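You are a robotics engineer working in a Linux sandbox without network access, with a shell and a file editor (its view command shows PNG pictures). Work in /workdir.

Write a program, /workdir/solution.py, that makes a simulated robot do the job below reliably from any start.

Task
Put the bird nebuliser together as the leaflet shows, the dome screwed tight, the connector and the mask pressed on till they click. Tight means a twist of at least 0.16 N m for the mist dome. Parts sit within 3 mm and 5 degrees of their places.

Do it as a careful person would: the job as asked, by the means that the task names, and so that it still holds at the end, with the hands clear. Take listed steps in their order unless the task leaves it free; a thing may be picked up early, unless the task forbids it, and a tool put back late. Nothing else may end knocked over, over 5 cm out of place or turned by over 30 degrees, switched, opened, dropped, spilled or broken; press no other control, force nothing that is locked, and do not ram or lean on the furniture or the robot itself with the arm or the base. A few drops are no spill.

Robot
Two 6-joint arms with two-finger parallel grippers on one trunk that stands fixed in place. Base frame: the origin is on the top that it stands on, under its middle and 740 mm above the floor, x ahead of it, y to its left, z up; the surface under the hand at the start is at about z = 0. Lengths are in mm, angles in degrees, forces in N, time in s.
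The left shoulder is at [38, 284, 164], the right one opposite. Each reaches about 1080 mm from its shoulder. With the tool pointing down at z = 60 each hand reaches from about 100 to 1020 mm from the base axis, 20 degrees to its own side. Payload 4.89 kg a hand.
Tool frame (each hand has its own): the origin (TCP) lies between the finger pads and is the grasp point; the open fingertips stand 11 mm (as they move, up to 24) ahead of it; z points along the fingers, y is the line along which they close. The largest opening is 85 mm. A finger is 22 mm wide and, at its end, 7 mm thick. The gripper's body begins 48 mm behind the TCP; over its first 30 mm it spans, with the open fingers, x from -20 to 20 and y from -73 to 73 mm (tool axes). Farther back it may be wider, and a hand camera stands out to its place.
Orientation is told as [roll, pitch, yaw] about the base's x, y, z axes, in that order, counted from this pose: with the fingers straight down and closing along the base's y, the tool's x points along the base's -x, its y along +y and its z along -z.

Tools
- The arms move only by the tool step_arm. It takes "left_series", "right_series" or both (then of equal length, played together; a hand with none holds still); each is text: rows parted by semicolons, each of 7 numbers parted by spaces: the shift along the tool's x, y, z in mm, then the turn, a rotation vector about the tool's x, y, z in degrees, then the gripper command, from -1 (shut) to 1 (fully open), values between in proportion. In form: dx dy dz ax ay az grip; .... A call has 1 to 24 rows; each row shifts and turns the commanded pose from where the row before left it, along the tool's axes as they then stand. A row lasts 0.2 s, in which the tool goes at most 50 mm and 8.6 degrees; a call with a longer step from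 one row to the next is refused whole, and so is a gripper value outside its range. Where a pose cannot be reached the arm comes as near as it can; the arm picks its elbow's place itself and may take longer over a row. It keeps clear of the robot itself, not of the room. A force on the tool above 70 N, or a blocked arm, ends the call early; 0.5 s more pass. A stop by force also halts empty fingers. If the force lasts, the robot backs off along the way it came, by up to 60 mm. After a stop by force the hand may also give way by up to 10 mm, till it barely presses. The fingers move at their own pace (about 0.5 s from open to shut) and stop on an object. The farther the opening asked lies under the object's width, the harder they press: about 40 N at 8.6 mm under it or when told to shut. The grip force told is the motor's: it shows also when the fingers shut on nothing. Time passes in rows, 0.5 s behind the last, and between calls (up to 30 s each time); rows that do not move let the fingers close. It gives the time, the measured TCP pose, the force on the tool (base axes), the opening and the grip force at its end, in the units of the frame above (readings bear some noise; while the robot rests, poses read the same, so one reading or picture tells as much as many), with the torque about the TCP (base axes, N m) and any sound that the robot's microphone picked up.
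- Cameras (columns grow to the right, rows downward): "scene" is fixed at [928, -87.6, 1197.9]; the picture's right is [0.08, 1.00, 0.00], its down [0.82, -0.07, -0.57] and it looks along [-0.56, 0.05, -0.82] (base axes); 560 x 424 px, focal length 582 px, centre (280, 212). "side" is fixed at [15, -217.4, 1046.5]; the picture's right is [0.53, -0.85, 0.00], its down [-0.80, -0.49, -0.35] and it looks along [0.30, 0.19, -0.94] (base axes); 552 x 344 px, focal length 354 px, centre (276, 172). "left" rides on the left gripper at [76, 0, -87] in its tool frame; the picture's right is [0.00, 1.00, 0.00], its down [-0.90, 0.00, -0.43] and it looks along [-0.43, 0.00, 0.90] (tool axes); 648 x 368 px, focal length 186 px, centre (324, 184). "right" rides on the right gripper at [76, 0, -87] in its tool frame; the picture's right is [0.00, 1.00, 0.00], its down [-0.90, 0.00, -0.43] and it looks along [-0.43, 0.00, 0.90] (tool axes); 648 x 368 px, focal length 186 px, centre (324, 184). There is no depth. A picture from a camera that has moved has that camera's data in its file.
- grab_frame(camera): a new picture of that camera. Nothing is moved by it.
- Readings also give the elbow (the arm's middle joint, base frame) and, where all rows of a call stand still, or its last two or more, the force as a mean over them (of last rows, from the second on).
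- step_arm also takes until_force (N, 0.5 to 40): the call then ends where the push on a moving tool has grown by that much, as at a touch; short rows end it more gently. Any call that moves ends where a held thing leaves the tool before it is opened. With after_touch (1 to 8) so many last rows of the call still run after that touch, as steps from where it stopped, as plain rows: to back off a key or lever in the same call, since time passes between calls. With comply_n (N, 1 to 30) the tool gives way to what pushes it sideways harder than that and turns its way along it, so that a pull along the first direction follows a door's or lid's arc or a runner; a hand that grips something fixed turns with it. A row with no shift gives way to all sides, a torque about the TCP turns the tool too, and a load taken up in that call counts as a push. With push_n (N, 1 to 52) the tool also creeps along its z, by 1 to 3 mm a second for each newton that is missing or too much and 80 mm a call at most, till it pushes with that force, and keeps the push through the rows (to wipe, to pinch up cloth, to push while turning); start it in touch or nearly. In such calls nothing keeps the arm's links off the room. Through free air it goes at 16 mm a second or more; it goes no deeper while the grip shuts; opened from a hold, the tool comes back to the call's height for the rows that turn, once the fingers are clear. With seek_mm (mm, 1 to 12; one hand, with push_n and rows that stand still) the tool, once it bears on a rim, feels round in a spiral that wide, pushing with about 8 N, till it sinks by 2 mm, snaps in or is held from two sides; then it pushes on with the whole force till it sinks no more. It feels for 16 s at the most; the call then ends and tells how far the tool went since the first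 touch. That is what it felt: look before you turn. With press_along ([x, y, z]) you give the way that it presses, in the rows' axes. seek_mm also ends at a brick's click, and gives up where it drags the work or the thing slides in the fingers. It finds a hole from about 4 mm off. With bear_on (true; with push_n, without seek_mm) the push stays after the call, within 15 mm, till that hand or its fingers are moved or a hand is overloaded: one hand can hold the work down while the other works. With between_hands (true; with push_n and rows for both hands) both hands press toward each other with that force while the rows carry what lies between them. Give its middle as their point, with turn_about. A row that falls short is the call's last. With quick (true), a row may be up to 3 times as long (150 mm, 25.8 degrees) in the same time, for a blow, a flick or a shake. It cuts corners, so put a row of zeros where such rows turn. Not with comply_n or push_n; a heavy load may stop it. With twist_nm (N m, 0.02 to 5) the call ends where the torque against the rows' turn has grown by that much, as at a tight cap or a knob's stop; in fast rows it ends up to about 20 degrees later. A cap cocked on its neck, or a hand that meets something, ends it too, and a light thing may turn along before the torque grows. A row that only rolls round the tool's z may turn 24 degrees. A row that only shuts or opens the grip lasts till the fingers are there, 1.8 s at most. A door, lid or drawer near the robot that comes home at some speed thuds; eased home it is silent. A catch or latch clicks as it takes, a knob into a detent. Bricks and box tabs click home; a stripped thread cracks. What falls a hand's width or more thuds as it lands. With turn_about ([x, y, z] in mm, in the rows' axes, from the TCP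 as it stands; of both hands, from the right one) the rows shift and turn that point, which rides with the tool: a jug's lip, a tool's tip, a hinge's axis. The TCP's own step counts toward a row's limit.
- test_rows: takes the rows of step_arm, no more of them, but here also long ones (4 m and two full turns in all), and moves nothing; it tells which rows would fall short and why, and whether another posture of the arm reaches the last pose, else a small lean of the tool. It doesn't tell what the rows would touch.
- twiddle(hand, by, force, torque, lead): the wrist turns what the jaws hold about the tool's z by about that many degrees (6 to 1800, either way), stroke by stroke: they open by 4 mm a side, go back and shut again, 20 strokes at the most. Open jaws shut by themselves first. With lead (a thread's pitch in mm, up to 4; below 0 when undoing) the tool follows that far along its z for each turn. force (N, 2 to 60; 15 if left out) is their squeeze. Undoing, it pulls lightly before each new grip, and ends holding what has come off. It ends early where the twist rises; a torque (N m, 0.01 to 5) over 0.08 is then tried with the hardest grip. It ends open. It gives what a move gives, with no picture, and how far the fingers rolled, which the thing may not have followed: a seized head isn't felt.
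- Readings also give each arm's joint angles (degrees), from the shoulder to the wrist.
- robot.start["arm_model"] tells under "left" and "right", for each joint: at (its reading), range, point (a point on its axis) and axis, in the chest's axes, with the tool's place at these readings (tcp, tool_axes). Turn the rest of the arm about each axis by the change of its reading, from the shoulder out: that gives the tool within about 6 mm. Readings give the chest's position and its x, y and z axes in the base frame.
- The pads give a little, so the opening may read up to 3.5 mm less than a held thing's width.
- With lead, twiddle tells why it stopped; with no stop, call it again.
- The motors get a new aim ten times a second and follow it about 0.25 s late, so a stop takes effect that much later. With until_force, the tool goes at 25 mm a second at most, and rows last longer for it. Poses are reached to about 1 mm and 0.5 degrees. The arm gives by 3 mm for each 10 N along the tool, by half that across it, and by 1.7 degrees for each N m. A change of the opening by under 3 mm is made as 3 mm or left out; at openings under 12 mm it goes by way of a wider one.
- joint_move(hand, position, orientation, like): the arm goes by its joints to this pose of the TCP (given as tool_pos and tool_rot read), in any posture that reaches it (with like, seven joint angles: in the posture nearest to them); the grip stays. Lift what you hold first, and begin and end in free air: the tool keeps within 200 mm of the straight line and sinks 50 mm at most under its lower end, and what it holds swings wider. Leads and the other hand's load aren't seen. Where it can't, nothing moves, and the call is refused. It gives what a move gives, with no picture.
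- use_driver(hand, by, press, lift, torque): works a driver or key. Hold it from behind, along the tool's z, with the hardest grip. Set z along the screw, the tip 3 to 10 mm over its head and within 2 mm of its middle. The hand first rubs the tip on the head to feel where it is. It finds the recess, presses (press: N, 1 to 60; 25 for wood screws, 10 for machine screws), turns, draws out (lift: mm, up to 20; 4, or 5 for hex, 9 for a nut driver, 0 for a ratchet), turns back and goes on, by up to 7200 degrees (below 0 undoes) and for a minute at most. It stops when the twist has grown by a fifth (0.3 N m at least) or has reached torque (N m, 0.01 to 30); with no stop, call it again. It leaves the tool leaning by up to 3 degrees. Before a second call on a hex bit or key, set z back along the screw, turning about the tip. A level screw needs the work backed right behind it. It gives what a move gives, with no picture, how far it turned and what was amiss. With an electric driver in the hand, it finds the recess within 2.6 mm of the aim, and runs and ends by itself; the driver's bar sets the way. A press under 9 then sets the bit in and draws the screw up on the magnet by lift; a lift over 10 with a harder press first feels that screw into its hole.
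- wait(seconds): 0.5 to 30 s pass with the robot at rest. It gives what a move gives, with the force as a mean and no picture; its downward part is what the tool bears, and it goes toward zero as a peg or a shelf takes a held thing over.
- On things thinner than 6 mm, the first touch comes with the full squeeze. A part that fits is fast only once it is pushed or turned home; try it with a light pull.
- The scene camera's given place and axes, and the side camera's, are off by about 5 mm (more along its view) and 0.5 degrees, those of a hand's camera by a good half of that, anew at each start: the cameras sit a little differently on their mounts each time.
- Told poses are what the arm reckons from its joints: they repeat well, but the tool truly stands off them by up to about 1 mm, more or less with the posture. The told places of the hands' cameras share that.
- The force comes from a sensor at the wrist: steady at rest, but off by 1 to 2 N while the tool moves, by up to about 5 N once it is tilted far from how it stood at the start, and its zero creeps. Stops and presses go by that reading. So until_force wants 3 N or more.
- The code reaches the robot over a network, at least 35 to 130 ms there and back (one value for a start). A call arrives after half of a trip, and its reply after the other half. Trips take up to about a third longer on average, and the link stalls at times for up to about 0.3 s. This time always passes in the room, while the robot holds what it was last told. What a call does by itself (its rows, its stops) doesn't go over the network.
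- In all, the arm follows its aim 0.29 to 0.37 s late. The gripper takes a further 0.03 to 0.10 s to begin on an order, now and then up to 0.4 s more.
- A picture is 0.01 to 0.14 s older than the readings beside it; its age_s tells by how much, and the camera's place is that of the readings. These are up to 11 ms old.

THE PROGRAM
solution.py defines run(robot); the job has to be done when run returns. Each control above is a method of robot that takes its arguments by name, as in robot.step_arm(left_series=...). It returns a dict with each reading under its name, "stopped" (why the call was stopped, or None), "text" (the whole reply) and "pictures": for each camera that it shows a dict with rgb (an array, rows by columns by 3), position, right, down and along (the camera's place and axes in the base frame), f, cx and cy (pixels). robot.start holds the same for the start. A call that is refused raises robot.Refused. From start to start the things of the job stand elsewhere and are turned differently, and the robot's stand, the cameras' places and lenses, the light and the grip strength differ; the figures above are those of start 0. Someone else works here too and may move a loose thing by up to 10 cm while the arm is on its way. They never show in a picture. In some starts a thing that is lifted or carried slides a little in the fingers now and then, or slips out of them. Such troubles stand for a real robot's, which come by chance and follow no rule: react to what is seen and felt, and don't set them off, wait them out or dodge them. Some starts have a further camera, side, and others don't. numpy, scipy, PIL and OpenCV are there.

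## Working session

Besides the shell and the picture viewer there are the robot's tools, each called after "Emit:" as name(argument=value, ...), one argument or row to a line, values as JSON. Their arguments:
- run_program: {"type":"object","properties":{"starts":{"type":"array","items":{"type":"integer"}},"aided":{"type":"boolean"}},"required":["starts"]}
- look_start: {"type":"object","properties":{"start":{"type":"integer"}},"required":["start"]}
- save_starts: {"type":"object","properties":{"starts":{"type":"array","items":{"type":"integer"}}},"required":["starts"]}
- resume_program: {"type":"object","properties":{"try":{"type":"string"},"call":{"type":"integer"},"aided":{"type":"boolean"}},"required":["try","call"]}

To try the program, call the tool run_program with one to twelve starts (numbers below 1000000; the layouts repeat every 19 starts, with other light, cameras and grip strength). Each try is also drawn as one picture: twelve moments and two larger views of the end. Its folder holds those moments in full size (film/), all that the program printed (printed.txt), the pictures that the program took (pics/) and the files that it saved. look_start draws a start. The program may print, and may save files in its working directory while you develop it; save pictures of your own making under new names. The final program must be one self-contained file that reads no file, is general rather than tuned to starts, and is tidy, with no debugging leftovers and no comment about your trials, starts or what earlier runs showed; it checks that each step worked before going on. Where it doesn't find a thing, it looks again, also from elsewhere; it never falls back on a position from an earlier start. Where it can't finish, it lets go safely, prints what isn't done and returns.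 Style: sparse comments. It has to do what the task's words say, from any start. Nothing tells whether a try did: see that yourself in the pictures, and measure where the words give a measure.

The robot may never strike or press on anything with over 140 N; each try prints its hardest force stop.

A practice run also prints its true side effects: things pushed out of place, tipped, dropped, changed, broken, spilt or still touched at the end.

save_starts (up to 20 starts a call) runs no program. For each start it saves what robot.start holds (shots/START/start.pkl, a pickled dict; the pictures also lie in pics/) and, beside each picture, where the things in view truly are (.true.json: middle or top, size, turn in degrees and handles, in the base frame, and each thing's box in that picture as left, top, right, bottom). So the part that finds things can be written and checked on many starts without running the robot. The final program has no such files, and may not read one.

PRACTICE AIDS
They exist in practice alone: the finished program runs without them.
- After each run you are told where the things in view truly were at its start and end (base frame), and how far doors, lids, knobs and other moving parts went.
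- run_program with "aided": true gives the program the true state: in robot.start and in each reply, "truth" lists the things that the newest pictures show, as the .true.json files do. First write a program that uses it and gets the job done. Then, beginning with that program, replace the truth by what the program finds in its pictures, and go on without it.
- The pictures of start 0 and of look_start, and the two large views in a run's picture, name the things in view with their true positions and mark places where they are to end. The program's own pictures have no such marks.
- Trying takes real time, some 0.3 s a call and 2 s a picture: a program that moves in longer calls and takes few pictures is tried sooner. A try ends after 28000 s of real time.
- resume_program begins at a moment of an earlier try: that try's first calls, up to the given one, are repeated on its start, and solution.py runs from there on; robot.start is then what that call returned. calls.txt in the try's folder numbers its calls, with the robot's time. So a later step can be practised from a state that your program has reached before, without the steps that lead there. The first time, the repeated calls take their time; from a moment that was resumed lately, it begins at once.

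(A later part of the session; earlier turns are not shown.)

```bash
cd /workdir; ls; ls dev runs; cat dev/p1_base.py dev/p3_arm.py
```

```text
dev
pics
runs
shots
solution.py
start0
tmp
dev:
__pycache__
ba0.py
basic.py
cal0_left.npy
cal0_right.npy
exp.py
geo.py
last.sh
mont.py
p1_base.py
p3_arm.py
p4_rig.py
p5_plan.py
side_ortho.py

runs:
002_start1
003_start0
004_start0
005_start0
006_start0
007_start0
008_start0
009_start0
010_start0
011_start0
012_start0
013_start0
014_start0
015_start0
016_start0
"""Assembles the bird nebuliser: cup, baffle, dome (screwed), connector and mask (clicked on)."""
import itertools
import math
from dataclasses import dataclass

import cv2
import numpy as np
from scipy import ndimage
from scipy.optimize import least_squares
from scipy.spatial.transform import Rotation

X, Y, Z = np.eye(3)
DOWN = np.diag([-1.0, 1.0, -1.0])
HANDS = ("left", "right")


class Trouble(Exception):
    """A step did not work; the caller may look again and retry."""


def unit(v):
    v = np.asarray(v, float)
    return v / np.maximum(np.linalg.norm(v, axis=-1, keepdims=True), 1e-9)


def spin(axis, degrees):
    return Rotation.from_rotvec(unit(axis) * math.radians(degrees)).as_matrix()


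def angle(a, b):
    return math.degrees(math.acos(np.clip(unit(a) @ unit(b), -1, 1)))


def swing(a, b):
    """The least rotation that takes direction a to direction b."""
    axis = np.cross(a, b)
    if np.linalg.norm(axis) < 1e-9:
        axis = across(a)[0]
    return spin(axis, angle(a, b))


def across(axis):
    u = unit(np.cross(axis, Y if abs(axis[1]) < 0.9 else X))
    return u, np.cross(axis, u)


def heading(degrees):
    return np.array([math.cos(math.radians(degrees)), math.sin(math.radians(degrees)), 0.0])


@dataclass
class Pose:
    p: np.ndarray
    R: np.ndarray

    def __matmul__(self, other):
        if isinstance(other, Pose):
            return Pose(self.p + self.R @ other.p, self.R @ other.R)
        return np.asarray(other) @ self.R.T + self.p

    def inv(self):
        return Pose(-self.R.T @ self.p, self.R.T)

    def shifted(self, by):
        return Pose(self.p + by, self.R)

    def turned(self, R, about):
        return Pose(about + R @ (self.p - about), R @ self.R)

    def toward(self, other, share):
        turn = Rotation.from_matrix(self.R.T @ other.R).as_rotvec()
        return Pose(self.p + share * (other.p - self.p),
                    self.R @ Rotation.from_rotvec(share * turn).as_matrix())

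    @property
    def axis(self):
        return self.R[:, 2]


def upright(p, axis=Z):
    return Pose(np.array(p, float), swing(Z, axis))


def pointing_down(p, yaw=0.0, pitch=0.0):
    return Pose(np.array(p, float), spin(Z, yaw) @ spin(Y, pitch) @ DOWN)


# ---------------------------------------------------------------- the kit, in mm

@dataclass(frozen=True)
class Part:
    name: str
    bands: tuple    # convex stretches from the bottom up, each as (radius, height) circles
    tint: str       # the colour that its outline is found by
    grip: tuple     # width, lowest and highest level of the stretch that the pads may take
    seat: float     # level of its bottom when assembled
    mouth: float    # level of its bottom where it first meets what takes it
    rests: tuple    # leans of its axis in which it can lie still

    @property
    def circles(self):
        return np.array([circle for band in self.bands for circle in band], float)

    @property
    def length(self):
        return self.circles[:, 1].max()

    @property
    def radius(self):
        return self.circles[:, 0].max()

    def middle(self, pose):
        return pose @ (self.length / 2 * Z)

    def lowest(self, pose):
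        r, h = self.circles.T
        up = pose.axis[2]
        return pose.p[2] + (h * up - r * math.sqrt(max(1 - up * up, 0))).min()

    def resting(self, spot, axis, level=0.0):
        """Its pose with its middle over the spot and its lowest point at the level."""
        pose = upright(np.array([spot[0], spot[1], 0.0]) - self.length / 2 * axis, axis)
        return pose.shifted((level - self.lowest(pose)) * Z)

    def points(self):
        return np.array([r * heading(a) + h * Z for r, h in self.circles for a in range(0, 360, 45)])


CUP = Part("medicine cup", (((18, 0), (19, 1), (19, 32)),),
           "orange", (38, 17, 32), 50, 65.3, (0, 90, 180))
BAFFLE = Part("mist baffle", (((14, 0), (15.3, 2), (15.3, 7)), ((19, 7), (19, 11)), ((8.75, 11), (8.75, 25))),
              "green", (17.5, 12.5, 25), 75, 82, (0, 126, 180))
DOME = Part("mist dome", (((29, 0), (29, 16)), ((28.5, 16), (28.5, 44.5), (14.5, 56), (14.5, 58)),
                          ((11, 58), (11, 73), (10, 74))),
            "blue", (57, 12, 44), 54, 62.6, (0, 90, 122))
CONNECTOR = Part("ribbed connector", (((15, 0), (15, 42)), ((10.7, 42), (10.7, 55), (10, 56))),
                 "blue", (30, 10, 42), 112, 128, (0, 90, 180))
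MASK = Part("beak mask", (((15, 0), (15, 20)), ((15, 20), (27.5, 50), (27.5, 55)), ((29, 55), (29, 59))),
            "black", (58, 42, 59), 154, 168, (0, 76, 180))
PARTS = (CUP, BAFFLE, DOME, CONNECTOR, MASK)

DECK = 50.0
CASE = ((-59, -53, 0), (59, 104, DECK))
SHEET_UP = np.array([0.5, 0.0, 0.866])
SHEET_SIZE = (420.0, 305.0)

# ---------------------------------------------------------------- arms and clearance

class Arm:
    """Kinematics of one six-joint arm, elbow up; the left one mirrors the right."""
    UPPER, FORE, OFFSET, WRIST, TOOL = 425.0, 392.0, 134.0, 100.0, 242.0

    def __init__(self, start, hand):
        model = start["arm_model"][hand]
        self.flip = np.array([1.0, -1.0 if hand == "left" else 1.0, 1.0])
        self.base = (np.array(start["chest position"]) + model["point"][0]) * self.flip
        limits = np.delete(np.array(model["range"]), 2, axis=0)
        self.low, self.high = limits[:, 0] + 3, limits[:, 1] - 3
        self.low[4], self.high[4] = 12, 168

    def joints(self, pose):
        x, z = pose.R[:, 0] * self.flip, pose.axis * self.flip
        c = pose.p * self.flip - self.TOOL * z - self.base
        radius = math.hypot(c[0], c[1])
        if radius < self.OFFSET + 20:
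            return None
        q1 = math.atan2(c[1], c[0]) - math.asin(self.OFFSET / radius)
        out = heading(math.degrees(q1))
        side = np.cross(Z, out)
        q5 = math.acos(np.clip(z @ side, -1, 1))
        pitch = math.atan2(-z @ out, -z[2])
        r, h = c @ out - self.WRIST * math.cos(pitch), c[2] + self.WRIST * math.sin(pitch)
        bend = (r * r + h * h - self.UPPER ** 2 - self.FORE ** 2) / (2 * self.UPPER * self.FORE)
        if abs(bend) > 0.97:
            return None
        q3 = math.acos(bend)
        q2 = math.atan2(r, h) - math.atan2(self.FORE * math.sin(q3), self.UPPER + self.FORE * bend)
        d = math.cos(pitch) * out - math.sin(pitch) * Z
        q6 = math.atan2(x @ np.cross(d, z), -x @ d)
        q = np.degrees([q1, q2, q3, q2 + q3 - pitch, q5, q6])
        return q if (q > self.low).all() and (q < self.high).all() else None

    def chain(self, qs):
        """Tool places, tool axes and the links as (end, end, radius) for rows of joint angles."""
        q1, q2, q3, q4, q5, q6 = np.radians(np.atleast_2d(qs)).T[:, :, None]
        out = np.cos(q1) * X + np.sin(q1) * Y
        side = np.cross(Z, out)
        elbow = self.base + self.UPPER * (np.sin(q2) * out + np.cos(q2) * Z)
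        wrist = elbow + self.FORE * (np.sin(q2 + q3) * out + np.cos(q2 + q3) * Z)
        pitch = q2 + q3 - q4
        d = np.cos(pitch) * out - np.sin(pitch) * Z
        z = np.cos(q5) * side - np.sin(q5) * (np.sin(pitch) * out + np.cos(pitch) * Z)
        x = np.sin(q6) * np.cross(d, z) - np.cos(q6) * d
        knee = wrist + self.OFFSET * side
        centre = knee + self.WRIST * d
        base = self.base + 0 * out
        links = [(base * [1, 1, 0], base, 72), (base, base + 150 * side, 62),
                 (base + 138 * side, elbow + 138 * side, 52), (elbow + 150 * side, elbow, 60),
                 (elbow + 7 * side, wrist + 7 * side, 43), (wrist - 10 * side, knee, 43),
                 (knee - 20 * d, centre, 42), (centre - 28 * z, centre + 100 * z, 41)]
        x, z = x * self.flip, z * self.flip
        return ((centre * self.flip + self.TOOL * z), np.stack([x, np.cross(z, x), z], axis=-1),
                [(a * self.flip, b * self.flip, r) for a, b, r in links])


def tip_reach(opening):
    """How far the fingertips stand ahead of the TCP."""
    return float(np.interp(opening, [0, 20, 40, 60, 75, 85], [24.4, 24.2, 22.6, 19.2, 15.0, 11.0]))


def hand_boxes(opening):
    tip, pad = tip_reach(opening), opening / 2
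    boxes = [((-20, -32, -104), (20, 32, -48)), ((-54, -20, -120), (-28, 20, -83)),
             ((64, -22, -117), (100, 22, -83)), ((36, -10, -126), (66, 10, -104))]
    for s in (-1, 1):
        boxes += [((-11, s * pad, tip - 12), (11, s * (pad + 8), tip)),
                  ((-11, s * pad, tip - 38), (11, s * (pad + 14), tip - 8)),
                  ((-18, s * (pad + 2), tip - 56), (18, s * (pad + 32), tip - 39)),
                  ((-18, s * 30, -94), (18, s * max(66, pad + 28), tip - 62))]
    return [(np.array(a, float), np.array(b, float)) for a, b in boxes]


def hand_points(opening):
    """Points over the gripper and its camera, in the tool's frame."""
    points = []
    for a, b in hand_boxes(opening):
        counts = np.ceil(abs(b - a) / 16).astype(int) + 1
        grid = np.array(list(np.ndindex(*counts)))
        rim = ((grid == 0) | (grid == counts - 1)).sum(1) >= 2
        points.append(a + (b - a) * grid[rim] / (counts - 1))
    points.append([38 * heading(a) - h * Z for a in range(0, 360, 30) for h in (104, 125)])
    return np.concatenate(points)


def rod(a, b, radius):
    a, b = np.array(a, float), np.array(b, float)

    def distance(points):
        v, d = points - a, b - a
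        t = np.clip((v * d).sum(-1) / (d * d).sum(-1), 0, 1)
        return np.linalg.norm(v - t[..., None] * d, axis=-1) - radius
    return distance


def outside(excess):
    return np.linalg.norm(np.maximum(excess, 0), axis=-1) + np.minimum(excess.max(-1), 0)


def block(pose, low, high):
    back, low, high = pose.inv(), np.array(low), np.array(high)
    return lambda points: outside(abs(back @ points - (low + high) / 2) - (high - low) / 2)


def drum(pose, radius, low, high):
    def distance(points):
        v = points - pose.p
        h = v @ pose.axis
        r = np.sqrt(np.maximum((v * v).sum(-1) - h * h, 0))
        return outside(np.stack([r - radius, abs(h - (low + high) / 2) - (high - low) / 2], -1))
    return distance


def stand(pose):
    """The leaflet on its stand; the pose is the middle of the sheet's lower edge."""
    box, lean = block(pose, (0, -212, 0), (195, 212, 268)), pose.R @ unit(np.cross(SHEET_UP, Y))
    return lambda points: np.maximum(box(points), (points - pose.p) @ lean)


ORIGIN = upright([0, 0, 0])
MAST = [drum(ORIGIN, 50, 0, 85), block(ORIGIN, (-112, -31, 80), (77, 31, 104)),
        rod((0, 0, 100), (-225, 0, 1100), 20)]


def clearance(arm, qs, tool_points, solids, floor=0.0):
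    """The least gap between the arm, at each of these joint angles, and anything else."""
    p, R, links = arm.chain(qs)
    points = np.einsum("nij,kj->nki", R, tool_points) + p[:, None]
    radii = np.zeros(len(tool_points))
    for a, b, r in links[5:] + links[2:5]:
        if r == links[2][2]:
            far = len(radii)
        share = np.linspace(0, 1, 2 + int(np.linalg.norm(b[0] - a[0]) / 35))[:, None]
        points = np.concatenate([points, a[:, None] + share * (b - a)[:, None]], axis=1)
        radii = np.append(radii, np.full(len(share), r))
    gap = (points[..., 2] - radii).min(1) - floor
    for solid in solids:
        gap = np.minimum(gap, (solid(points) - radii).min(1))
    for (a, b, r), n in zip(links[:5], (far, far, far, far, len(tool_points))):
        gap = np.minimum(gap, (rod(a[:, None], b[:, None], r)(points[:, :n]) - radii[:n]).min(1))
    return gap
```

```bash
cd /workdir; cat dev/p4_rig.py dev/p5_plan.py
```

```text
# ---------------------------------------------------------------- moving

class Rig:
    """The robot's controls in base-frame poses, with paths kept clear of the known solids."""

    def __init__(self, robot, room):
        self.robot, self.room, self.state = robot, room, robot.start
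        self.arms = {hand: Arm(robot.start, hand) for hand in HANDS}
        self.asked = {hand: 85.0 for hand in HANDS}
        self.load = {hand: np.zeros((0, 3)) for hand in HANDS}
        self.aim = {hand: self.pose(hand) for hand in HANDS}
        self.heard = ""

    def call(self, control, **arguments):
        try:
            self.state = getattr(self.robot, control)(**arguments)
        except self.robot.Refused as refusal:
            raise Trouble(f"{control} was refused: {refusal}")
        self.heard += self.state["text"].lower()
        return self.state

    def pose(self, hand):
        turn = Rotation.from_euler("xyz", self.state[hand + "_tool_rot"], degrees=True)
        return Pose(np.array(self.state[hand + "_tool_pos"], float), turn.as_matrix() @ DOWN)

    def joints(self, hand):
        q = self.arms[hand].joints(self.pose(hand))
        return np.delete(self.state[hand + "_joint angles"], 2) if q is None else q

    def opening(self, hand):
        return self.state[hand + "_grip_width"]

    def points(self, hand):
        return np.concatenate([hand_points(self.opening(hand)), self.load[hand]])

    def rest_of_robot(self, hand):
        other = HANDS[hand == "left"]
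        tool = self.pose(other)
        links = self.arms[other].chain(self.joints(other))[2]
        return (MAST + [rod(a[0], b[0], r + 10) for a, b, r in links]
                + [block(tool, (-60, -80, -130), (105, 80, 40))])

    def rows(self, hand, poses):
        rows, at = [], self.aim[hand]
        for pose in poses:
            step = at.inv() @ pose
            turn = Rotation.from_matrix(step.R).as_rotvec(degrees=True)
            rows.append([*step.p, *turn, self.asked[hand] / 42.5 - 1])
            at = pose
        return rows

    @staticmethod
    def series(hand, rows):
        return {hand + "_series": ";".join(" ".join(f"{v:.3f}" for v in row) for row in rows)}

    def play(self, hand, poses, **options):
        """Runs through the poses; tells why it stopped early, or None."""
        for first in range(0, len(poses), 24):
            batch = poses[first:first + 24]
            stop = self.call("step_arm", **self.series(hand, self.rows(hand, batch)), **options)["stopped"]
            # The arm follows its aim in steps of a millimetre, so the aim is reckoned, not read.
            at = self.pose(hand)
            lost = stop or np.linalg.norm(at.p - batch[-1].p) > 2
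            self.aim[hand] = at if lost else batch[-1].toward(at, 0.25)
            if stop:
                return stop
        return None

    def in_reach(self, hand, poses):
        sparse = poses[::-math.ceil(len(poses) / 24)][::-1]
        try:
            reply = self.robot.test_rows(**self.series(hand, self.rows(hand, sparse)))
        except self.robot.Refused:
            return False
        return "every row is in reach" in reply["text"]

    def straight(self, hand, goal, step):
        at = self.aim[hand]
        turn = np.degrees(Rotation.from_matrix(at.R.T @ goal.R).magnitude())
        count = max(1, math.ceil(max(np.linalg.norm(goal.p - at.p) / step, turn / 6)))
        return [at.toward(goal, (i + 1) / count) for i in range(count)]

    def slide(self, hand, goal, step=25, **options):
        return self.play(hand, self.straight(hand, goal, step), **options)

    def hold_still(self, hand, rows=2, **options):
        return self.play(hand, [self.aim[hand]] * rows, **options)

    def set_fingers(self, hand, opening):
        self.asked[hand] = float(np.clip(opening, 0, 85))
        self.hold_still(hand, 1)
        return self.opening(hand)

    def sweep(self, hand, stations, step, turn):
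        """Joint angles along straight joint-space legs, no two of them more than a step apart."""
        qs = []
        for a, b in zip(stations, stations[1:]):
            p, R, _ = self.arms[hand].chain(np.linspace(a, b, 13))
            turns = Rotation.from_matrix(R[:-1].transpose(0, 2, 1) @ R[1:]).magnitude()
            need = max(np.linalg.norm(np.diff(p, axis=0), axis=1).max() / step, np.degrees(turns.max()) / turn)
            qs += list(np.linspace(a, b, max(1, math.ceil(12 * need)) + 1)[1:])
        return np.array(qs)

    def detours(self, hand, start, goal):
        """Lists of joint angles to pass through, the plainest first."""
        arm = self.arms[hand]
        a, b = (Pose(p[0], R[0]) for p, R, _ in map(arm.chain, (start, goal)))
        yield []
        top = max(a.p[2], b.p[2])
        for height in (top, top + 50, top + 110, top + 200, 400):
            vias = [arm.joints(end.shifted(max(height - end.p[2], 0) * Z)) for end in (a, b)]
            yield [q for q in vias if q is not None]
        random = np.random.default_rng(len(self.heard))
        for _ in range(150):
            vias = []
            for end, q in ((a, start), (b, goal)):
                back = random.uniform(0, 160) * unit(random.normal(0, 0.5, 3) + Z - end.axis)
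                vias.append(arm.joints(end.shifted(back)))
            p, R, _ = arm.chain(start + random.uniform() * (goal - start))
            free = random.uniform([180, -300, 200], [450, 300, 480])
            if random.uniform() < 0.7:
                vias.insert(1, arm.joints(Pose(p[0] + random.uniform() * (free - p[0]), R[0])))
            yield [q for q in vias if q is not None]

    def travel(self, hand, goal, margin=22):
        arm, start = self.arms[hand], self.joints(hand)
        end = arm.joints(goal)
        if end is None:
            raise Trouble("a pose is out of reach")
        points, solids = self.points(hand), self.rest_of_robot(hand) + self.room.solids()
        tight = clearance(arm, [start, end], points, solids)
        ends, refusals = arm.chain([start, end])[0], 0
        for vias in self.detours(hand, start, end):
            stations = [start, *vias, end]
            qs = self.sweep(hand, stations, 16, 7)
            away = np.linalg.norm(arm.chain(qs)[0][:, None] - ends, axis=-1)
            needed = np.minimum((tight - 3 + 0.1 * away).min(1), margin)
            if any((clearance(arm, qs[part], points, solids) < needed[part]).any()
                   for part in (slice(0, None, 5), slice(None))):
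                continue
            step = 30 if len(self.load[hand]) else 45
            poses = [Pose(p, R) for p, R in zip(*arm.chain(self.sweep(hand, stations, step, 8))[:2])]
            if not self.in_reach(hand, poses):
                refusals += 1
                if refusals > 5:
                    break
                continue
            stop = self.play(hand, poses)
            if stop or np.linalg.norm(self.pose(hand).p - goal.p) > 6:
                raise Trouble(f"the {hand} hand did not arrive ({stop})")
            return
        raise Trouble(f"no clear way for the {hand} hand")


# ---------------------------------------------------------------- choosing grips

class Room:
    """What is known of the table: the compressor's neck, the leaflet and the parts."""

    def __init__(self):
        self.unit = None
        self.leaflet = None
        self.loose = {}
        self.fitted = {}

    def solids(self, without=None):
        solids = []
        if self.unit:
            solids += [block(self.unit, *CASE), drum(self.unit, 25, 0, CUP.mouth),
                       block(self.unit, (-12, -75, 0), (12, 126, 6))]
        if self.leaflet:
            solids.append(stand(self.leaflet))
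        for part, pose in {**self.loose, **self.fitted}.items():
            if part is not without:
                solids += [drum(pose, max(r for r, _ in band), band[0][1], band[-1][1]) for band in part.bands]
        return solids


@dataclass
class Move:
    """A way to take a part and to put it down again."""
    score: float
    hand: str
    grasp: Pose
    width: float
    release: Pose
    seats: bool


SLACK = 16
BACK_OFF = 55


def grasps(part, pose, tilts):
    """Tool poses that take the part across its axis, as (pose, width, lean to the part's axis)."""
    width, low, high = part.grip
    if abs(pose.axis[2]) > 0.95:
        lines = [unit(np.cross(pose.axis, heading(a))) for a in range(0, 360, 15)]
    else:
        lines = [s * unit(np.cross(Z, pose.axis)) for s in (1, -1)]
    for y, tilt in itertools.product(lines, tilts):
        z = spin(y, tilt) @ unit(np.cross(y, np.cross(y, Z)))
        lean = angle(z, -pose.axis)
        cos, sin = math.cos(math.radians(lean)), math.sin(math.radians(lean))
        bite = min((high - low) / 3, 12)
        level, size = low + bite * cos + 11 * sin, width
        if lean > 62:
            widest = max(part.bands, key=lambda band: band[-1][0] * (part is not DOME or band[0][1] > 0))
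            level, size = (widest[0][1] + min(widest[-1][1], high)) / 2, 2 * max(r for r, _ in widest)
            bite = 8
        point = pose @ (level * Z)
        floor = part.lowest(pose) + 3.5
        bite = min(bite, (point[2] - floor - 11 * math.hypot(z[0], z[1])) / -z[2])
        if bite >= 2:
            yield Pose(point - (tip_reach(size) - bite) * z, np.stack([np.cross(y, z), y, z], 1)), size, lean


class Planner:
    def __init__(self, rig, room):
        self.rig, self.room = rig, room

    def room_at(self, hand, tool, width, solids):
        """The gap left as the hand opens or shuts at this pose, backs off or lifts."""
        arm = self.rig.arms[hand]
        qs = [arm.joints(p) for p in (tool, tool.shifted(-BACK_OFF / 2 * tool.axis),
                                      tool.shifted(-BACK_OFF * tool.axis), tool.shifted(BACK_OFF * Z))]
        if any(q is None for q in qs):
            return -1.0
        return clearance(arm, qs, hand_points(min(width + SLACK, 85)), solids, floor=-8).min()

    def release(self, hand, held, width, goals, solids):
        """The roomiest tool pose that puts the held part at one of the goals."""
        arm, best = self.rig.arms[hand], (-1.0, None)
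        for goal in goals:
            tool = goal @ held.inv()
            if tool.axis[2] > -0.42:
                continue
            gap = self.room_at(hand, tool, width, solids)
            if gap > 1:
                q = arm.joints(tool)
                score = min(gap, 30) + 10 - abs(q[5]) / 40 - abs(q[4] - 90) / 15
                best = max(best, (score, tool), key=lambda option: option[0])
        return best

    def seat_release(self, hand, part, held, width):
        goals = [Pose(self.room.unit.p + part.seat * Z, spin(Z, a)) for a in range(0, 360, 15)]
        under = [s for s in self.room.solids(part)]
        solids = self.rig.rest_of_robot(hand) + [lambda p, s=s: s(p) + 6 for s in under]
        return self.release(hand, held, width, goals, solids)

    def options(self, part, pose, tilts, max_lean, hands=HANDS):
        """Clear grips as (score, hand, tool pose, width, lean), the best first."""
        found = []
        for hand in hands:
            solids = self.rig.rest_of_robot(hand) + self.room.solids(part)
            arm = self.rig.arms[hand]
            for tool, width, lean in grasps(part, pose, tilts):
                gap = self.room_at(hand, tool, width, solids) if lean <= max_lean else -1
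                if gap > 3:
                    q = arm.joints(tool)
                    strain = abs(q[5]) / 60 + abs(q[4] - 90) / 30 + abs(q[2] - 110) / 30
                    found.append((min(gap, 14) - strain, hand, tool, width, lean))
        return sorted(found, key=lambda option: -option[0])

    def direct(self, part, pose, hands=HANDS):
        """Moves that take the part straight to its seat."""
        standing = abs(pose.axis[2]) > 0.95
        tilts = (0, -12, 12, -25, 25) if standing else range(-60, 61, 5)
        moves, releases = [], {}
        for score, hand, tool, width, lean in self.options(part, pose, tilts, 61, hands):
            held = tool.inv() @ pose
            key = hand, round(lean), held.axis[0] > 0
            if key not in releases:
                releases[key] = self.seat_release(hand, part, held, width)
            fit, release = releases[key]
            if release:
                tilt = angle(tool.axis, -Z)
                moves.append(Move(score + min(fit, 20) / 3 - (lean ** 2 + tilt ** 2) / 400 - (lean > 3) * 2,
                                  hand, tool, width, release, True))
        return sorted(moves, key=lambda move: -move.score)

    def free_spots(self, part, near):
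        grid = np.array([(x, y, 30.0) for x in range(140, 480, 20) for y in range(-400, 401, 20)])
        bases = [rod(b * [1, 1, 0], b, 150) for b in (arm.base * arm.flip for arm in self.rig.arms.values())]
        free = np.min([solid(grid) for solid in self.room.solids(part) + MAST + bases], axis=0)
        score = np.minimum(free, 120) - 0.1 * np.linalg.norm(grid - near, axis=1)
        spots = []
        for i in np.argsort(-score):
            if free[i] > part.length / 2 + 20 and all(np.linalg.norm(grid[i] - s) > 90 for s in spots):
                spots.append(grid[i])
        return spots[:4]

    def staged(self, part, pose):
        """Moves that set the part down in the open, and more nearly upright where they can."""
        now = angle(pose.axis, Z)
        tilts = (0, -20, 20, -45, 45) if abs(pose.axis[2]) > 0.95 else range(-55, 56, 10)
        options = self.options(part, pose, tilts, 180)
        for spot in self.free_spots(part, pose.p):
            moves, releases = [], {}
            for score, hand, tool, width, lean in options:
                held = tool.inv() @ pose
                new = 0 if lean < 56 else lean - 50 if lean < 80 and part is BAFFLE else min(now, 90, part.rests[1])
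                key = hand, round(lean), held.axis[0] > 0
                if key not in releases:
                    side = unit(np.cross(held.axis, Y)) * (1 if np.cross(held.axis, Y)[2] < 0 else -1)
                    goals = []
                    for a in range(0, 360, 30):
                        axis = spin(np.cross(Z, heading(a)), new) @ Z
                        goal = part.resting(spot, axis)
                        up = spin(np.cross(Z, heading(a)), new - 90) @ Z
                        frame = np.stack([axis, up, np.cross(axis, up)], 1) @ np.stack(
                            [held.axis, side, np.cross(held.axis, side)])
                        if new < 45 or self.options(part, goal, (-45, 45), 50):
                            goals.append(Pose(goal.p, frame @ held.R))
                    solids = self.rig.rest_of_robot(hand) + self.room.solids(part)
                    releases[key] = self.release(hand, held, width, goals, solids)
                fit, release = releases[key]
                if release:
                    tilts_sq = angle(tool.axis, -Z) ** 2 + angle(release.axis, -Z) ** 2
                    moves.append(Move(score + min(fit, 20) / 3 - tilts_sq / 600 - new / 8,
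                                      hand, tool, width, release, False))
            if moves:
                return sorted(moves, key=lambda move: -move.score)
        return []
```

```bash
cd /workdir; cat dev/exp.py dev/geo.py dev/ba0.py dev/mont.py dev/last.sh; cat solution.py
```

```text
import pickle,sys,time,builtins
for f in ('p1_base','p3_arm','p4_rig','p5_plan'): exec(compile(open('/workdir/dev/%s.py'%f).read(),'/workdir/dev/%s.py'%f,'exec'))
_f=None
def print(*a):
    global _f
    if _f is None: _f=open('log.txt','a')
    builtins.print(*a,file=_f,flush=True)
def short(t):
    if not t: return ''
    return 'UF' if 'changed by as much as was asked' in t else t[:300]
def snap(rig,cam,name):
    r=rig.robot.grab_frame(camera=cam); d=dict(r['pictures'][cam]); d['state']={k:v for k,v in rig.state.items() if k not in('pictures','text')}; d['truth']=r.get('truth')
    pickle.dump(d,open(name+'.pkl','wb'))
    from PIL import Image
    Image.fromarray(d['rgb']).save(name+'.png'); return {t['name']:t for t in r.get('truth') or []}
def rep(rig,h,tag=''):
    s=rig.state; base=set(k for k in s if k.startswith(('left_','right_','chest','stopped'))or 'joints allow' in k)|{'time','text','pictures','truth'}
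    print(tag,s[h+'_tool_pos'],s[h+'_tool_rot'],'F',s.get(h+'_mean force',s[h+'_ft_force']),'T',s[h+'_ft_torque'],'w',s[h+'_grip_width'],s[h+'_gripper_force'],short(s['stopped']),{k:s[k] for k in s if k not in base} or '')
def tr(t): return (t['centre'],'tilt',t['tilt'],'yaw',t['yaw'],t['foot_top_z'])
def find(rig,h,name):
    for cam in (h,'scene','side'):
        t=snap(rig,cam,'x')
        if name in t: return t[name]
EXP={}
def tpose(part,t):
    if part in EXP and t['tilt']>3:
        t=dict(t); t['yaw']=max((t['yaw']+90*k for k in range(4)),key=lambda a:heading(a)@EXP[part])
    ax=spin(np.cross(Z,heading(t['yaw'])),t['tilt'])@Z if t['tilt']>3 else Z
    return part.resting(t['centre'],ax)
def troom(truth,neck):
    room=Room(); room.unit=upright([neck[0],neck[1],0]); T={t['name']:t for t in truth}
    t=T['leaflet']; R=spin(Z,t['yaw']+90); room.leaflet=Pose(np.array(t['centre'])*[1,1,0]-R@(96.5*X),R)
    for p in PARTS:
        if p.name in T:
            if T[p.name]['foot_top_z'][0]>30: room.fitted[p]=upright([neck[0],neck[1],p.seat])
            else: room.loose[p]=tpose(p,T[p.name])
    return room
NECK={'right':np.array([327.9,-39.7,0]),'left':np.array([328.0,-40.9,0])}
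def setup(robot):
    s0=pickle.load(open('/workdir/shots/0/start.pkl','rb')); robot.start['arm_model']=s0['arm_model']
    room=troom(robot.grab_frame(camera='scene')['truth'],NECK['right']); rig=Rig(robot,room)
    room.leaflet=Pose(np.array([486,-61.5,0]),spin(Z,-1))
    for h in HANDS: rig.asked[h]=rig.opening(h) if rig.state[h+'_gripper_force']<5 else 0
    return room,rig,Planner(rig,room)
def take(rig,room,pl,part,stage=False):
    while True:
        P=room.loose[part]=tpose(part,find(rig,'left',part.name)); t=time.time()
        m=((not stage and pl.direct(part,P)) or pl.staged(part,P))[0]; h=m.hand; G=m.grasp
        print('plan',round(time.time()-t,1),h,m.seats,np.round(G.axis,2),np.round(m.release.p),np.round(m.release.axis,2))
        o=HANDS[h=='left']
        if abs(rig.pose(o).p[1])<500: rig.travel(o,pointing_down([400,520*(1 if o=='left' else -1),380]))
        rig.set_fingers(h,m.width+SLACK); rig.travel(h,G.shifted(-BACK_OFF*G.axis)); snap(rig,h,part.name[-4:]+'_pre%d'%m.seats); rig.slide(h,G)
        if np.linalg.norm(tpose(part,find(rig,h,part.name)).p-P.p)<3: break
        rig.slide(h,G.shifted(-BACK_OFF*G.axis))
    snap(rig,h,part.name[-4:]+'_at%d'%m.seats); del room.loose[part]
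    rig.set_fingers(h,0); rep(rig,h,'grip'); held=rig.pose(h).inv()@P; rig.load[h]=held@part.points()
    rig.slide(h,G.shifted(BACK_OFF*Z)); print(tr(snap(rig,h,part.name[-4:]+'_lift%d'%m.seats)[part.name]))
    return m,held
def put(rig,room,part,m,held):
    h=m.hand; T=m.release; EXP[part]=(T@held).axis
    rig.travel(h,T.shifted(40*Z)); rig.slide(h,T.shifted(6*Z)); rig.slide(h,T.shifted(-5*Z),step=3,until_force=4); rep(rig,h,'put %.1f'%(rig.pose(h).p[2]-T.p[2]))
    rig.set_fingers(h,m.width+SLACK); rig.load[h]=np.zeros((0,3)); rig.slide(h,T.shifted(-BACK_OFF*T.axis)); t=snap(rig,h,part.name[-4:]+'_put')[part.name]; print(tr(t)); room.loose[part]=tpose(part,t)
import pickle, numpy as np, cv2
from scipy.spatial.transform import Rotation as Rot
from scipy.ndimage import map_coordinates, gaussian_filter1d
from scipy.optimize import least_squares
def load(f):
    d=pickle.load(open(f,'rb'))
    M=np.array([d['right'],d['down'],d['along']],float).T
    U,_,Vt=np.linalg.svd(M); d['Rc']=U@Vt; d['pc']=np.array(d['position'],float)
    return d
def proj(d,P,cal=None):
    R,p=d['Rc'],d['pc']; f=d['f']; k=0
    if cal is not None:
        p=p+R@cal[:3]; R=R@Rot.from_rotvec(np.radians(cal[3:6])).as_matrix()
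        if len(cal)>6: f=f*(1+cal[6]); k=cal[7]
    q=(P-p)@R; x=q[...,:2]/q[...,2:]
    x=x*(1+k*(x**2).sum(-1,keepdims=True))
    return x*f+[d['cx']-0.5,d['cy']-0.5]
def ortho(d,c,half,z,res=0.25,cal=None):
    a=np.arange(-half,half,res)
    X,Y=np.meshgrid(c[0]+a,c[1]+a,indexing='ij')
    uv=proj(d,np.stack([X,Y,np.full_like(X,z)],-1),cal).astype(np.float32)
    return cv2.remap(d['rgb'],uv[...,0],uv[...,1],cv2.INTER_CUBIC)
import sys; sys.path.insert(0,'/workdir/dev')
from geo import *
def Rz(a): a=np.radians(a); return np.array([[np.cos(a),-np.sin(a),0],[np.sin(a),np.cos(a),0],[0,0,1]])
# g: x,y,z,yaw, ringR, slot x0, pitch, y0,y1, ringz
def model(g):
    P=[];N=[];K=[]
    for a in np.linspace(0,2*np.pi,48,endpoint=False):
        n=np.array([np.cos(a),np.sin(a),0]); P.append(g[4]*n+[0,0,g[9]]);N.append(n);K.append(0)
    for i in range(12):
        x=g[5]+(i-5.5)*g[6]
        for t in (0.15,0.5,0.85): P.append([x,g[7]+t*(g[8]-g[7]),0]);N.append([1,0,0]);K.append(1)
        P.append([x,g[7],0]);N.append([0,-1,0]);K.append(2)
        P.append([x,g[8],0]);N.append([0,1,0]);K.append(2)
    R=Rz(g[3]); return np.array(P,float)@R.T+g[:3],np.array(N,float)@R.T,np.array(K)
def measure(d,g,cal,rng):
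    P,N,K=model(g); img=d['rgb'][...,0].astype(float)
    out=[]
    for i in range(len(P)):
        r=rng if K[i]!=1 else min(rng,3)
        s=np.arange(-r-2,r+2.01,0.2)
        uv=proj(d,P[i]+s[:,None]*N[i],cal)
        v=map_coordinates(img,[uv[:,1],uv[:,0]],order=1)
        if v.max()<140: continue
        if K[i]==1:
            w=gaussian_filter1d(v,3); j=10+np.argmin(w[10:-10])
            if j in(10,len(s)-11) or min(v[:j].max(),v[j:].max())<w[j]+30: continue
            o=(w[j-1]-w[j+1])/(2*(w[j-1]-2*w[j]+w[j+1]))
        else:
            w=gaussian_filter1d(v,4,order=1); j=10+np.argmax(w[10:-10])
            if j in(10,len(s)-11) or w[j]<2: continue
            if K[i]==0:
                u=proj(d,P[i]+(s[j]-1.6)*N[i],cal); c=d['rgb'][int(round(u[1])),int(round(u[0]))].astype(float)
                if c[0]>0.72*c[1] or c[1]<50: continue
            o=(w[j-1]-w[j+1])/(2*(w[j-1]-2*w[j]+w[j+1]))
        q=P[i]+(s[j]+o*0.2)*N[i]; T=np.cross(N[i],[0,0,1])
        a=proj(d,q,cal); t=proj(d,q+T*0.1,cal)-a; t/=np.linalg.norm(t)
        out.append((i,a[0],a[1],t[1],-t[0]))
    return np.array(out)
if __name__=='__main__':
  for h,c0 in(('left',[-2,0,0]),('right',[-3,0,0])):
    D=[load('/workdir/runs/005_start0/cal_%s_%02d.pkl'%(h,k)) for k in range(13)]
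    g=np.array([329,-40,54,0,29,0,6.4,57,88,0.]); cal=np.zeros(8)
    for it in range(8):
        M=[measure(d,g,cal,8 if it<3 else 2.5) for d in D]
        if it<3: M=[m[model(g)[2][m[:,0].astype(int)]!=1] for m in M]
        def res(x):
            P=model(x[:10])[0]
            r=[((proj(d,P[m[:,0].astype(int)],x[10:])-m[:,1:3])*m[:,3:5]).sum(1) for d,m in zip(D,M)]
            pr=[(x[[5,6,9]]-[0,6.4,0])*([10,100,10] if it<3 else [.01,.01,.01]),x[16:18]*(1e3 if it<5 else 1)]
            return np.concatenate(r+pr)
        s=least_squares(res,np.r_[g,cal],loss='soft_l1',f_scale=0.3); g,cal=s.x[:10],s.x[10:]
        if it in (4,7): print(h,np.round(g,2),np.round(cal,3),np.median(abs(s.fun)),[len(m) for m in M])
    P=model(g)[0]
    for d,m in zip(D,M):
        f=lambda t:((proj(d,P[m[:,0].astype(int)]+[t[0],t[1],0],cal)-m[:,1:3])*m[:,3:5]).sum(1)
        s=least_squares(f,[0,0],loss='soft_l1',f_scale=.2); print('   ',np.round(s.x,2),round(np.median(abs(s.fun)),3),end='')
    print()
    np.save('/workdir/dev/cal0_%s.npy'%h,cal)
import sys
from PIL import Image, ImageDraw
def mont(out, files, cols=2, scale=1.0, rot=0, crop=None):
    ims=[]
    for f in files:
        im=Image.open(f).convert('RGB')
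        if crop: im=im.crop(crop)
        if rot: im=im.rotate(rot,expand=True)
        im=im.resize((int(im.width*scale),int(im.height*scale)),Image.BICUBIC)
        ImageDraw.Draw(im).text((3,3),'/'.join(f.split('/')[-3:]).replace('pics/',''),fill=(255,255,0))
        ims.append(im)
    W=max(i.width for i in ims);H=max(i.height for i in ims)
    rows=(len(ims)+cols-1)//cols
    m=Image.new('RGB',(W*cols,H*rows))
    for k,i in enumerate(ims): m.paste(i,((k%cols)*W,(k//cols)*H))
    m.save(out)
if __name__=='__main__':
    import argparse
    a=argparse.ArgumentParser(); a.add_argument('out'); a.add_argument('files',nargs='+'); a.add_argument('-c',type=int,default=2); a.add_argument('-s',type=float,default=1); a.add_argument('-r',type=int,default=0); a.add_argument('--crop',type=int,nargs=4)
    x=a.parse_args(); mont(x.out,x.files,x.c,x.s,x.r,x.crop)
#!/bin/bash
cut -c1-${2:-330} $(ls -d /workdir/runs/* | sort -V | tail -${1:-1} | head -1)/log.txt
import sys
sys.path.insert(0,'/workdir/dev')
from exp import *
def run(robot):
    room,rig,pl=setup(robot); part=DOME; name=part.name; h='right'; N=NECK[h]
    for t in (0.3,0.35,0.4,0.5,0.6,0.8,1.0,1.3):
        rig.slide(h,pointing_down(N+[0,0,91.4],0))
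        rig.call('twiddle',hand=h,by=90,force=20,torque=t,lead=3); rep(rig,h,'tw %s'%t); print(tr(snap(rig,h,'x')[name]))
        if 'heard' in rig.state: break
```

```bash
cd /workdir; ls shots/0 shots/0/pics runs/004_start0 runs/005_start0 runs/012_start0 runs/014_start0 runs/015_start0 runs/002_start1 runs/002_start1/pics runs/003_start0 | head -220; cat shots/0/pics/*scene.true.json | head -120
```

```text
runs/002_start1:
pics

runs/002_start1/pics:
000_left.json
000_left.png
000_right.json
000_right.png
000_scene.json
000_scene.png
000_side.json
000_side.png

runs/003_start0:
calls.txt
film
film.png
pics
printed.txt
solution.py

runs/004_start0:
baf0.pkl
baf0.png
calls.txt
comp0.pkl
comp0.png
comp1.pkl
comp1.png
comp2.pkl
comp2.png
con0.pkl
con0.png
cup0.pkl
cup0.png
dome0.pkl
dome0.png
dome1.pkl
dome1.png
film
film.png
leaf0.pkl
leaf0.png
leaf1.pkl
leaf1.png
leaf2.pkl
leaf2.png
leaf3.pkl
leaf3.png
leaf4.pkl
leaf4.png
mask0.pkl
mask0.png
mask1.pkl
mask1.png
pics
printed.txt
solution.py

runs/005_start0:
cal_left_00.pkl
cal_left_00.png
cal_left_01.pkl
cal_left_01.png
cal_left_02.pkl
cal_left_02.png
cal_left_03.pkl
cal_left_03.png
cal_left_04.pkl
cal_left_04.png
cal_left_05.pkl
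cal_left_05.png
cal_left_06.pkl
cal_left_06.png
cal_left_07.pkl
cal_left_07.png
cal_left_08.pkl
cal_left_08.png
cal_left_09.pkl
cal_left_09.png
cal_left_10.pkl
cal_left_10.png
cal_left_11.pkl
cal_left_11.png
cal_left_12.pkl
cal_left_12.png
cal_right_00.pkl
cal_right_00.png
cal_right_01.pkl
cal_right_01.png
cal_right_02.pkl
cal_right_02.png
cal_right_03.pkl
cal_right_03.png
cal_right_04.pkl
cal_right_04.png
cal_right_05.pkl
cal_right_05.png
cal_right_06.pkl
cal_right_06.png
cal_right_07.pkl
cal_right_07.png
cal_right_08.pkl
cal_right_08.png
cal_right_09.pkl
cal_right_09.png
cal_right_10.pkl
cal_right_10.png
cal_right_11.pkl
cal_right_11.png
cal_right_12.pkl
cal_right_12.png
calls.txt
film
film.png
fing_left_00.pkl
fing_left_00.png
fing_left_20.pkl
fing_left_20.png
fing_left_40.pkl
fing_left_40.png
fing_left_60.pkl
fing_left_60.png
fing_left_85.pkl
fing_left_85.png
fing_right_00.pkl
fing_right_00.png
fing_right_20.pkl
fing_right_20.png
fing_right_40.pkl
fing_right_40.png
fing_right_60.pkl
fing_right_60.png
fing_right_85.pkl
fing_right_85.png
pics
printed.txt
scene.pkl
scene.png
side.pkl
side.png
solution.py

runs/012_start0:
calls.txt
dome_at0.pkl
dome_at0.png
dome_at1.pkl
dome_at1.png
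dome_lift0.pkl
dome_lift0.png
dome_lift1.pkl
dome_lift1.png
dome_pre0.pkl
dome_pre0.png
dome_pre1.pkl
dome_pre1.png
dome_put.pkl
dome_put.png
done.pkl
done.png
done2.pkl
done2.png
film
film.png
in.pkl
in.png
log.txt
over.pkl
over.png
pics
printed.txt
sc.pkl
sc.png
solution.py
x.pkl
x.png

runs/014_start0:
calls.txt
ctor_at1.pkl
ctor_at1.png
ctor_lift1.pkl
ctor_lift1.png
ctor_pre1.pkl
ctor_pre1.png
done.pkl
done.png
film
film.png
in10.pkl
in10.png
in20.pkl
in20.png
in30.pkl
in30.png
in4.pkl
in4.png
in40.pkl
in40.png
log.txt
over.pkl
over.png
pics
printed.txt
solution.py
x.pkl
x.png

runs/015_start0:
calls.txt
done.pkl
done.png
film
film.png
in12.pkl
in12.png
in20.pkl
in20.png
in30.pkl
{"time_s": 0.0, "things": [{"name": "medicine cup", "centre": [428.0, 89.0, 16.0], "size": [38.0, 38.0, 32.0], "yaw": 155.0, "tilt": 0, "foot_top_z": [0.0, 32.0], "box": [331, 311, 350, 333]}, {"name": "mist baffle", "centre": [244.0, -172.0, 13.0], "size": [38.0, 38.0, 25.0], "yaw": 22.0, "tilt": 0, "foot_top_z": [0.0, 25.0], "box": [209, 251, 226, 266]}, {"name": "mist dome", "centre": [127.0, -14.0, 29.0], "size": [57.0, 57.0, 74.0], "yaw": 129.0, "tilt": 90, "foot_top_z": [0.0, 57.0], "box": [261, 196, 294, 227]}, {"name": "ribbed connector", "centre": [307.0, 281.0, 15.0], "size": [30.0, 30.0, 56.0], "yaw": 25.0, "tilt": 90, "foot_top_z": [0.0, 30.0], "box": [403, 254, 424, 273]}, {"name": "beak mask", "centre": [410.0, -330.0, 30.0], "size": [58.0, 58.0, 59.0], "yaw": -117.0, "tilt": 0, "foot_top_z": [0.0, 59.0], "box": [127, 309, 156, 339]}, {"name": "leaflet", "centre": [582.0, -63.0, 133.0], "size": [420.0, 193.0, 265.0], "yaw": -91.0, "tilt": 0, "foot_top_z": [0.0, 265.0], "box": [145, 349, 408, 424]}]}
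```

View /workdir/start0/pics/000_scene.png

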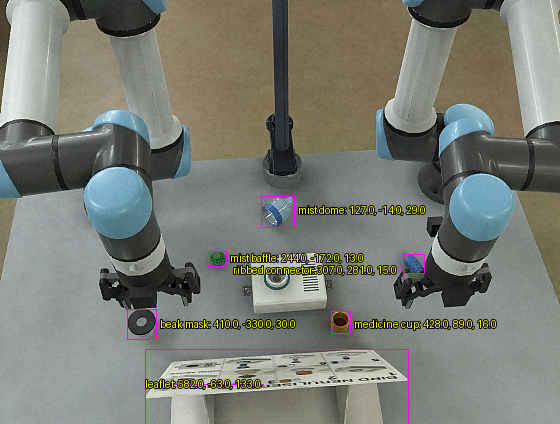

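```bash
cd /workdir; python3 dev/mont.py tmp/a.png runs/004_start0/{leaf0,leaf1,leaf2,leaf3,leaf4,comp0,comp1,comp2}.png -c 2 -s 1; python3 dev/mont.py tmp/b.png runs/004_start0/{cup0,baf0,dome0,dome1,con0,mask0,mask1}.png runs/005_start0/fing_left_40.png -c 2 -s 1
```

```text
(no output)
```

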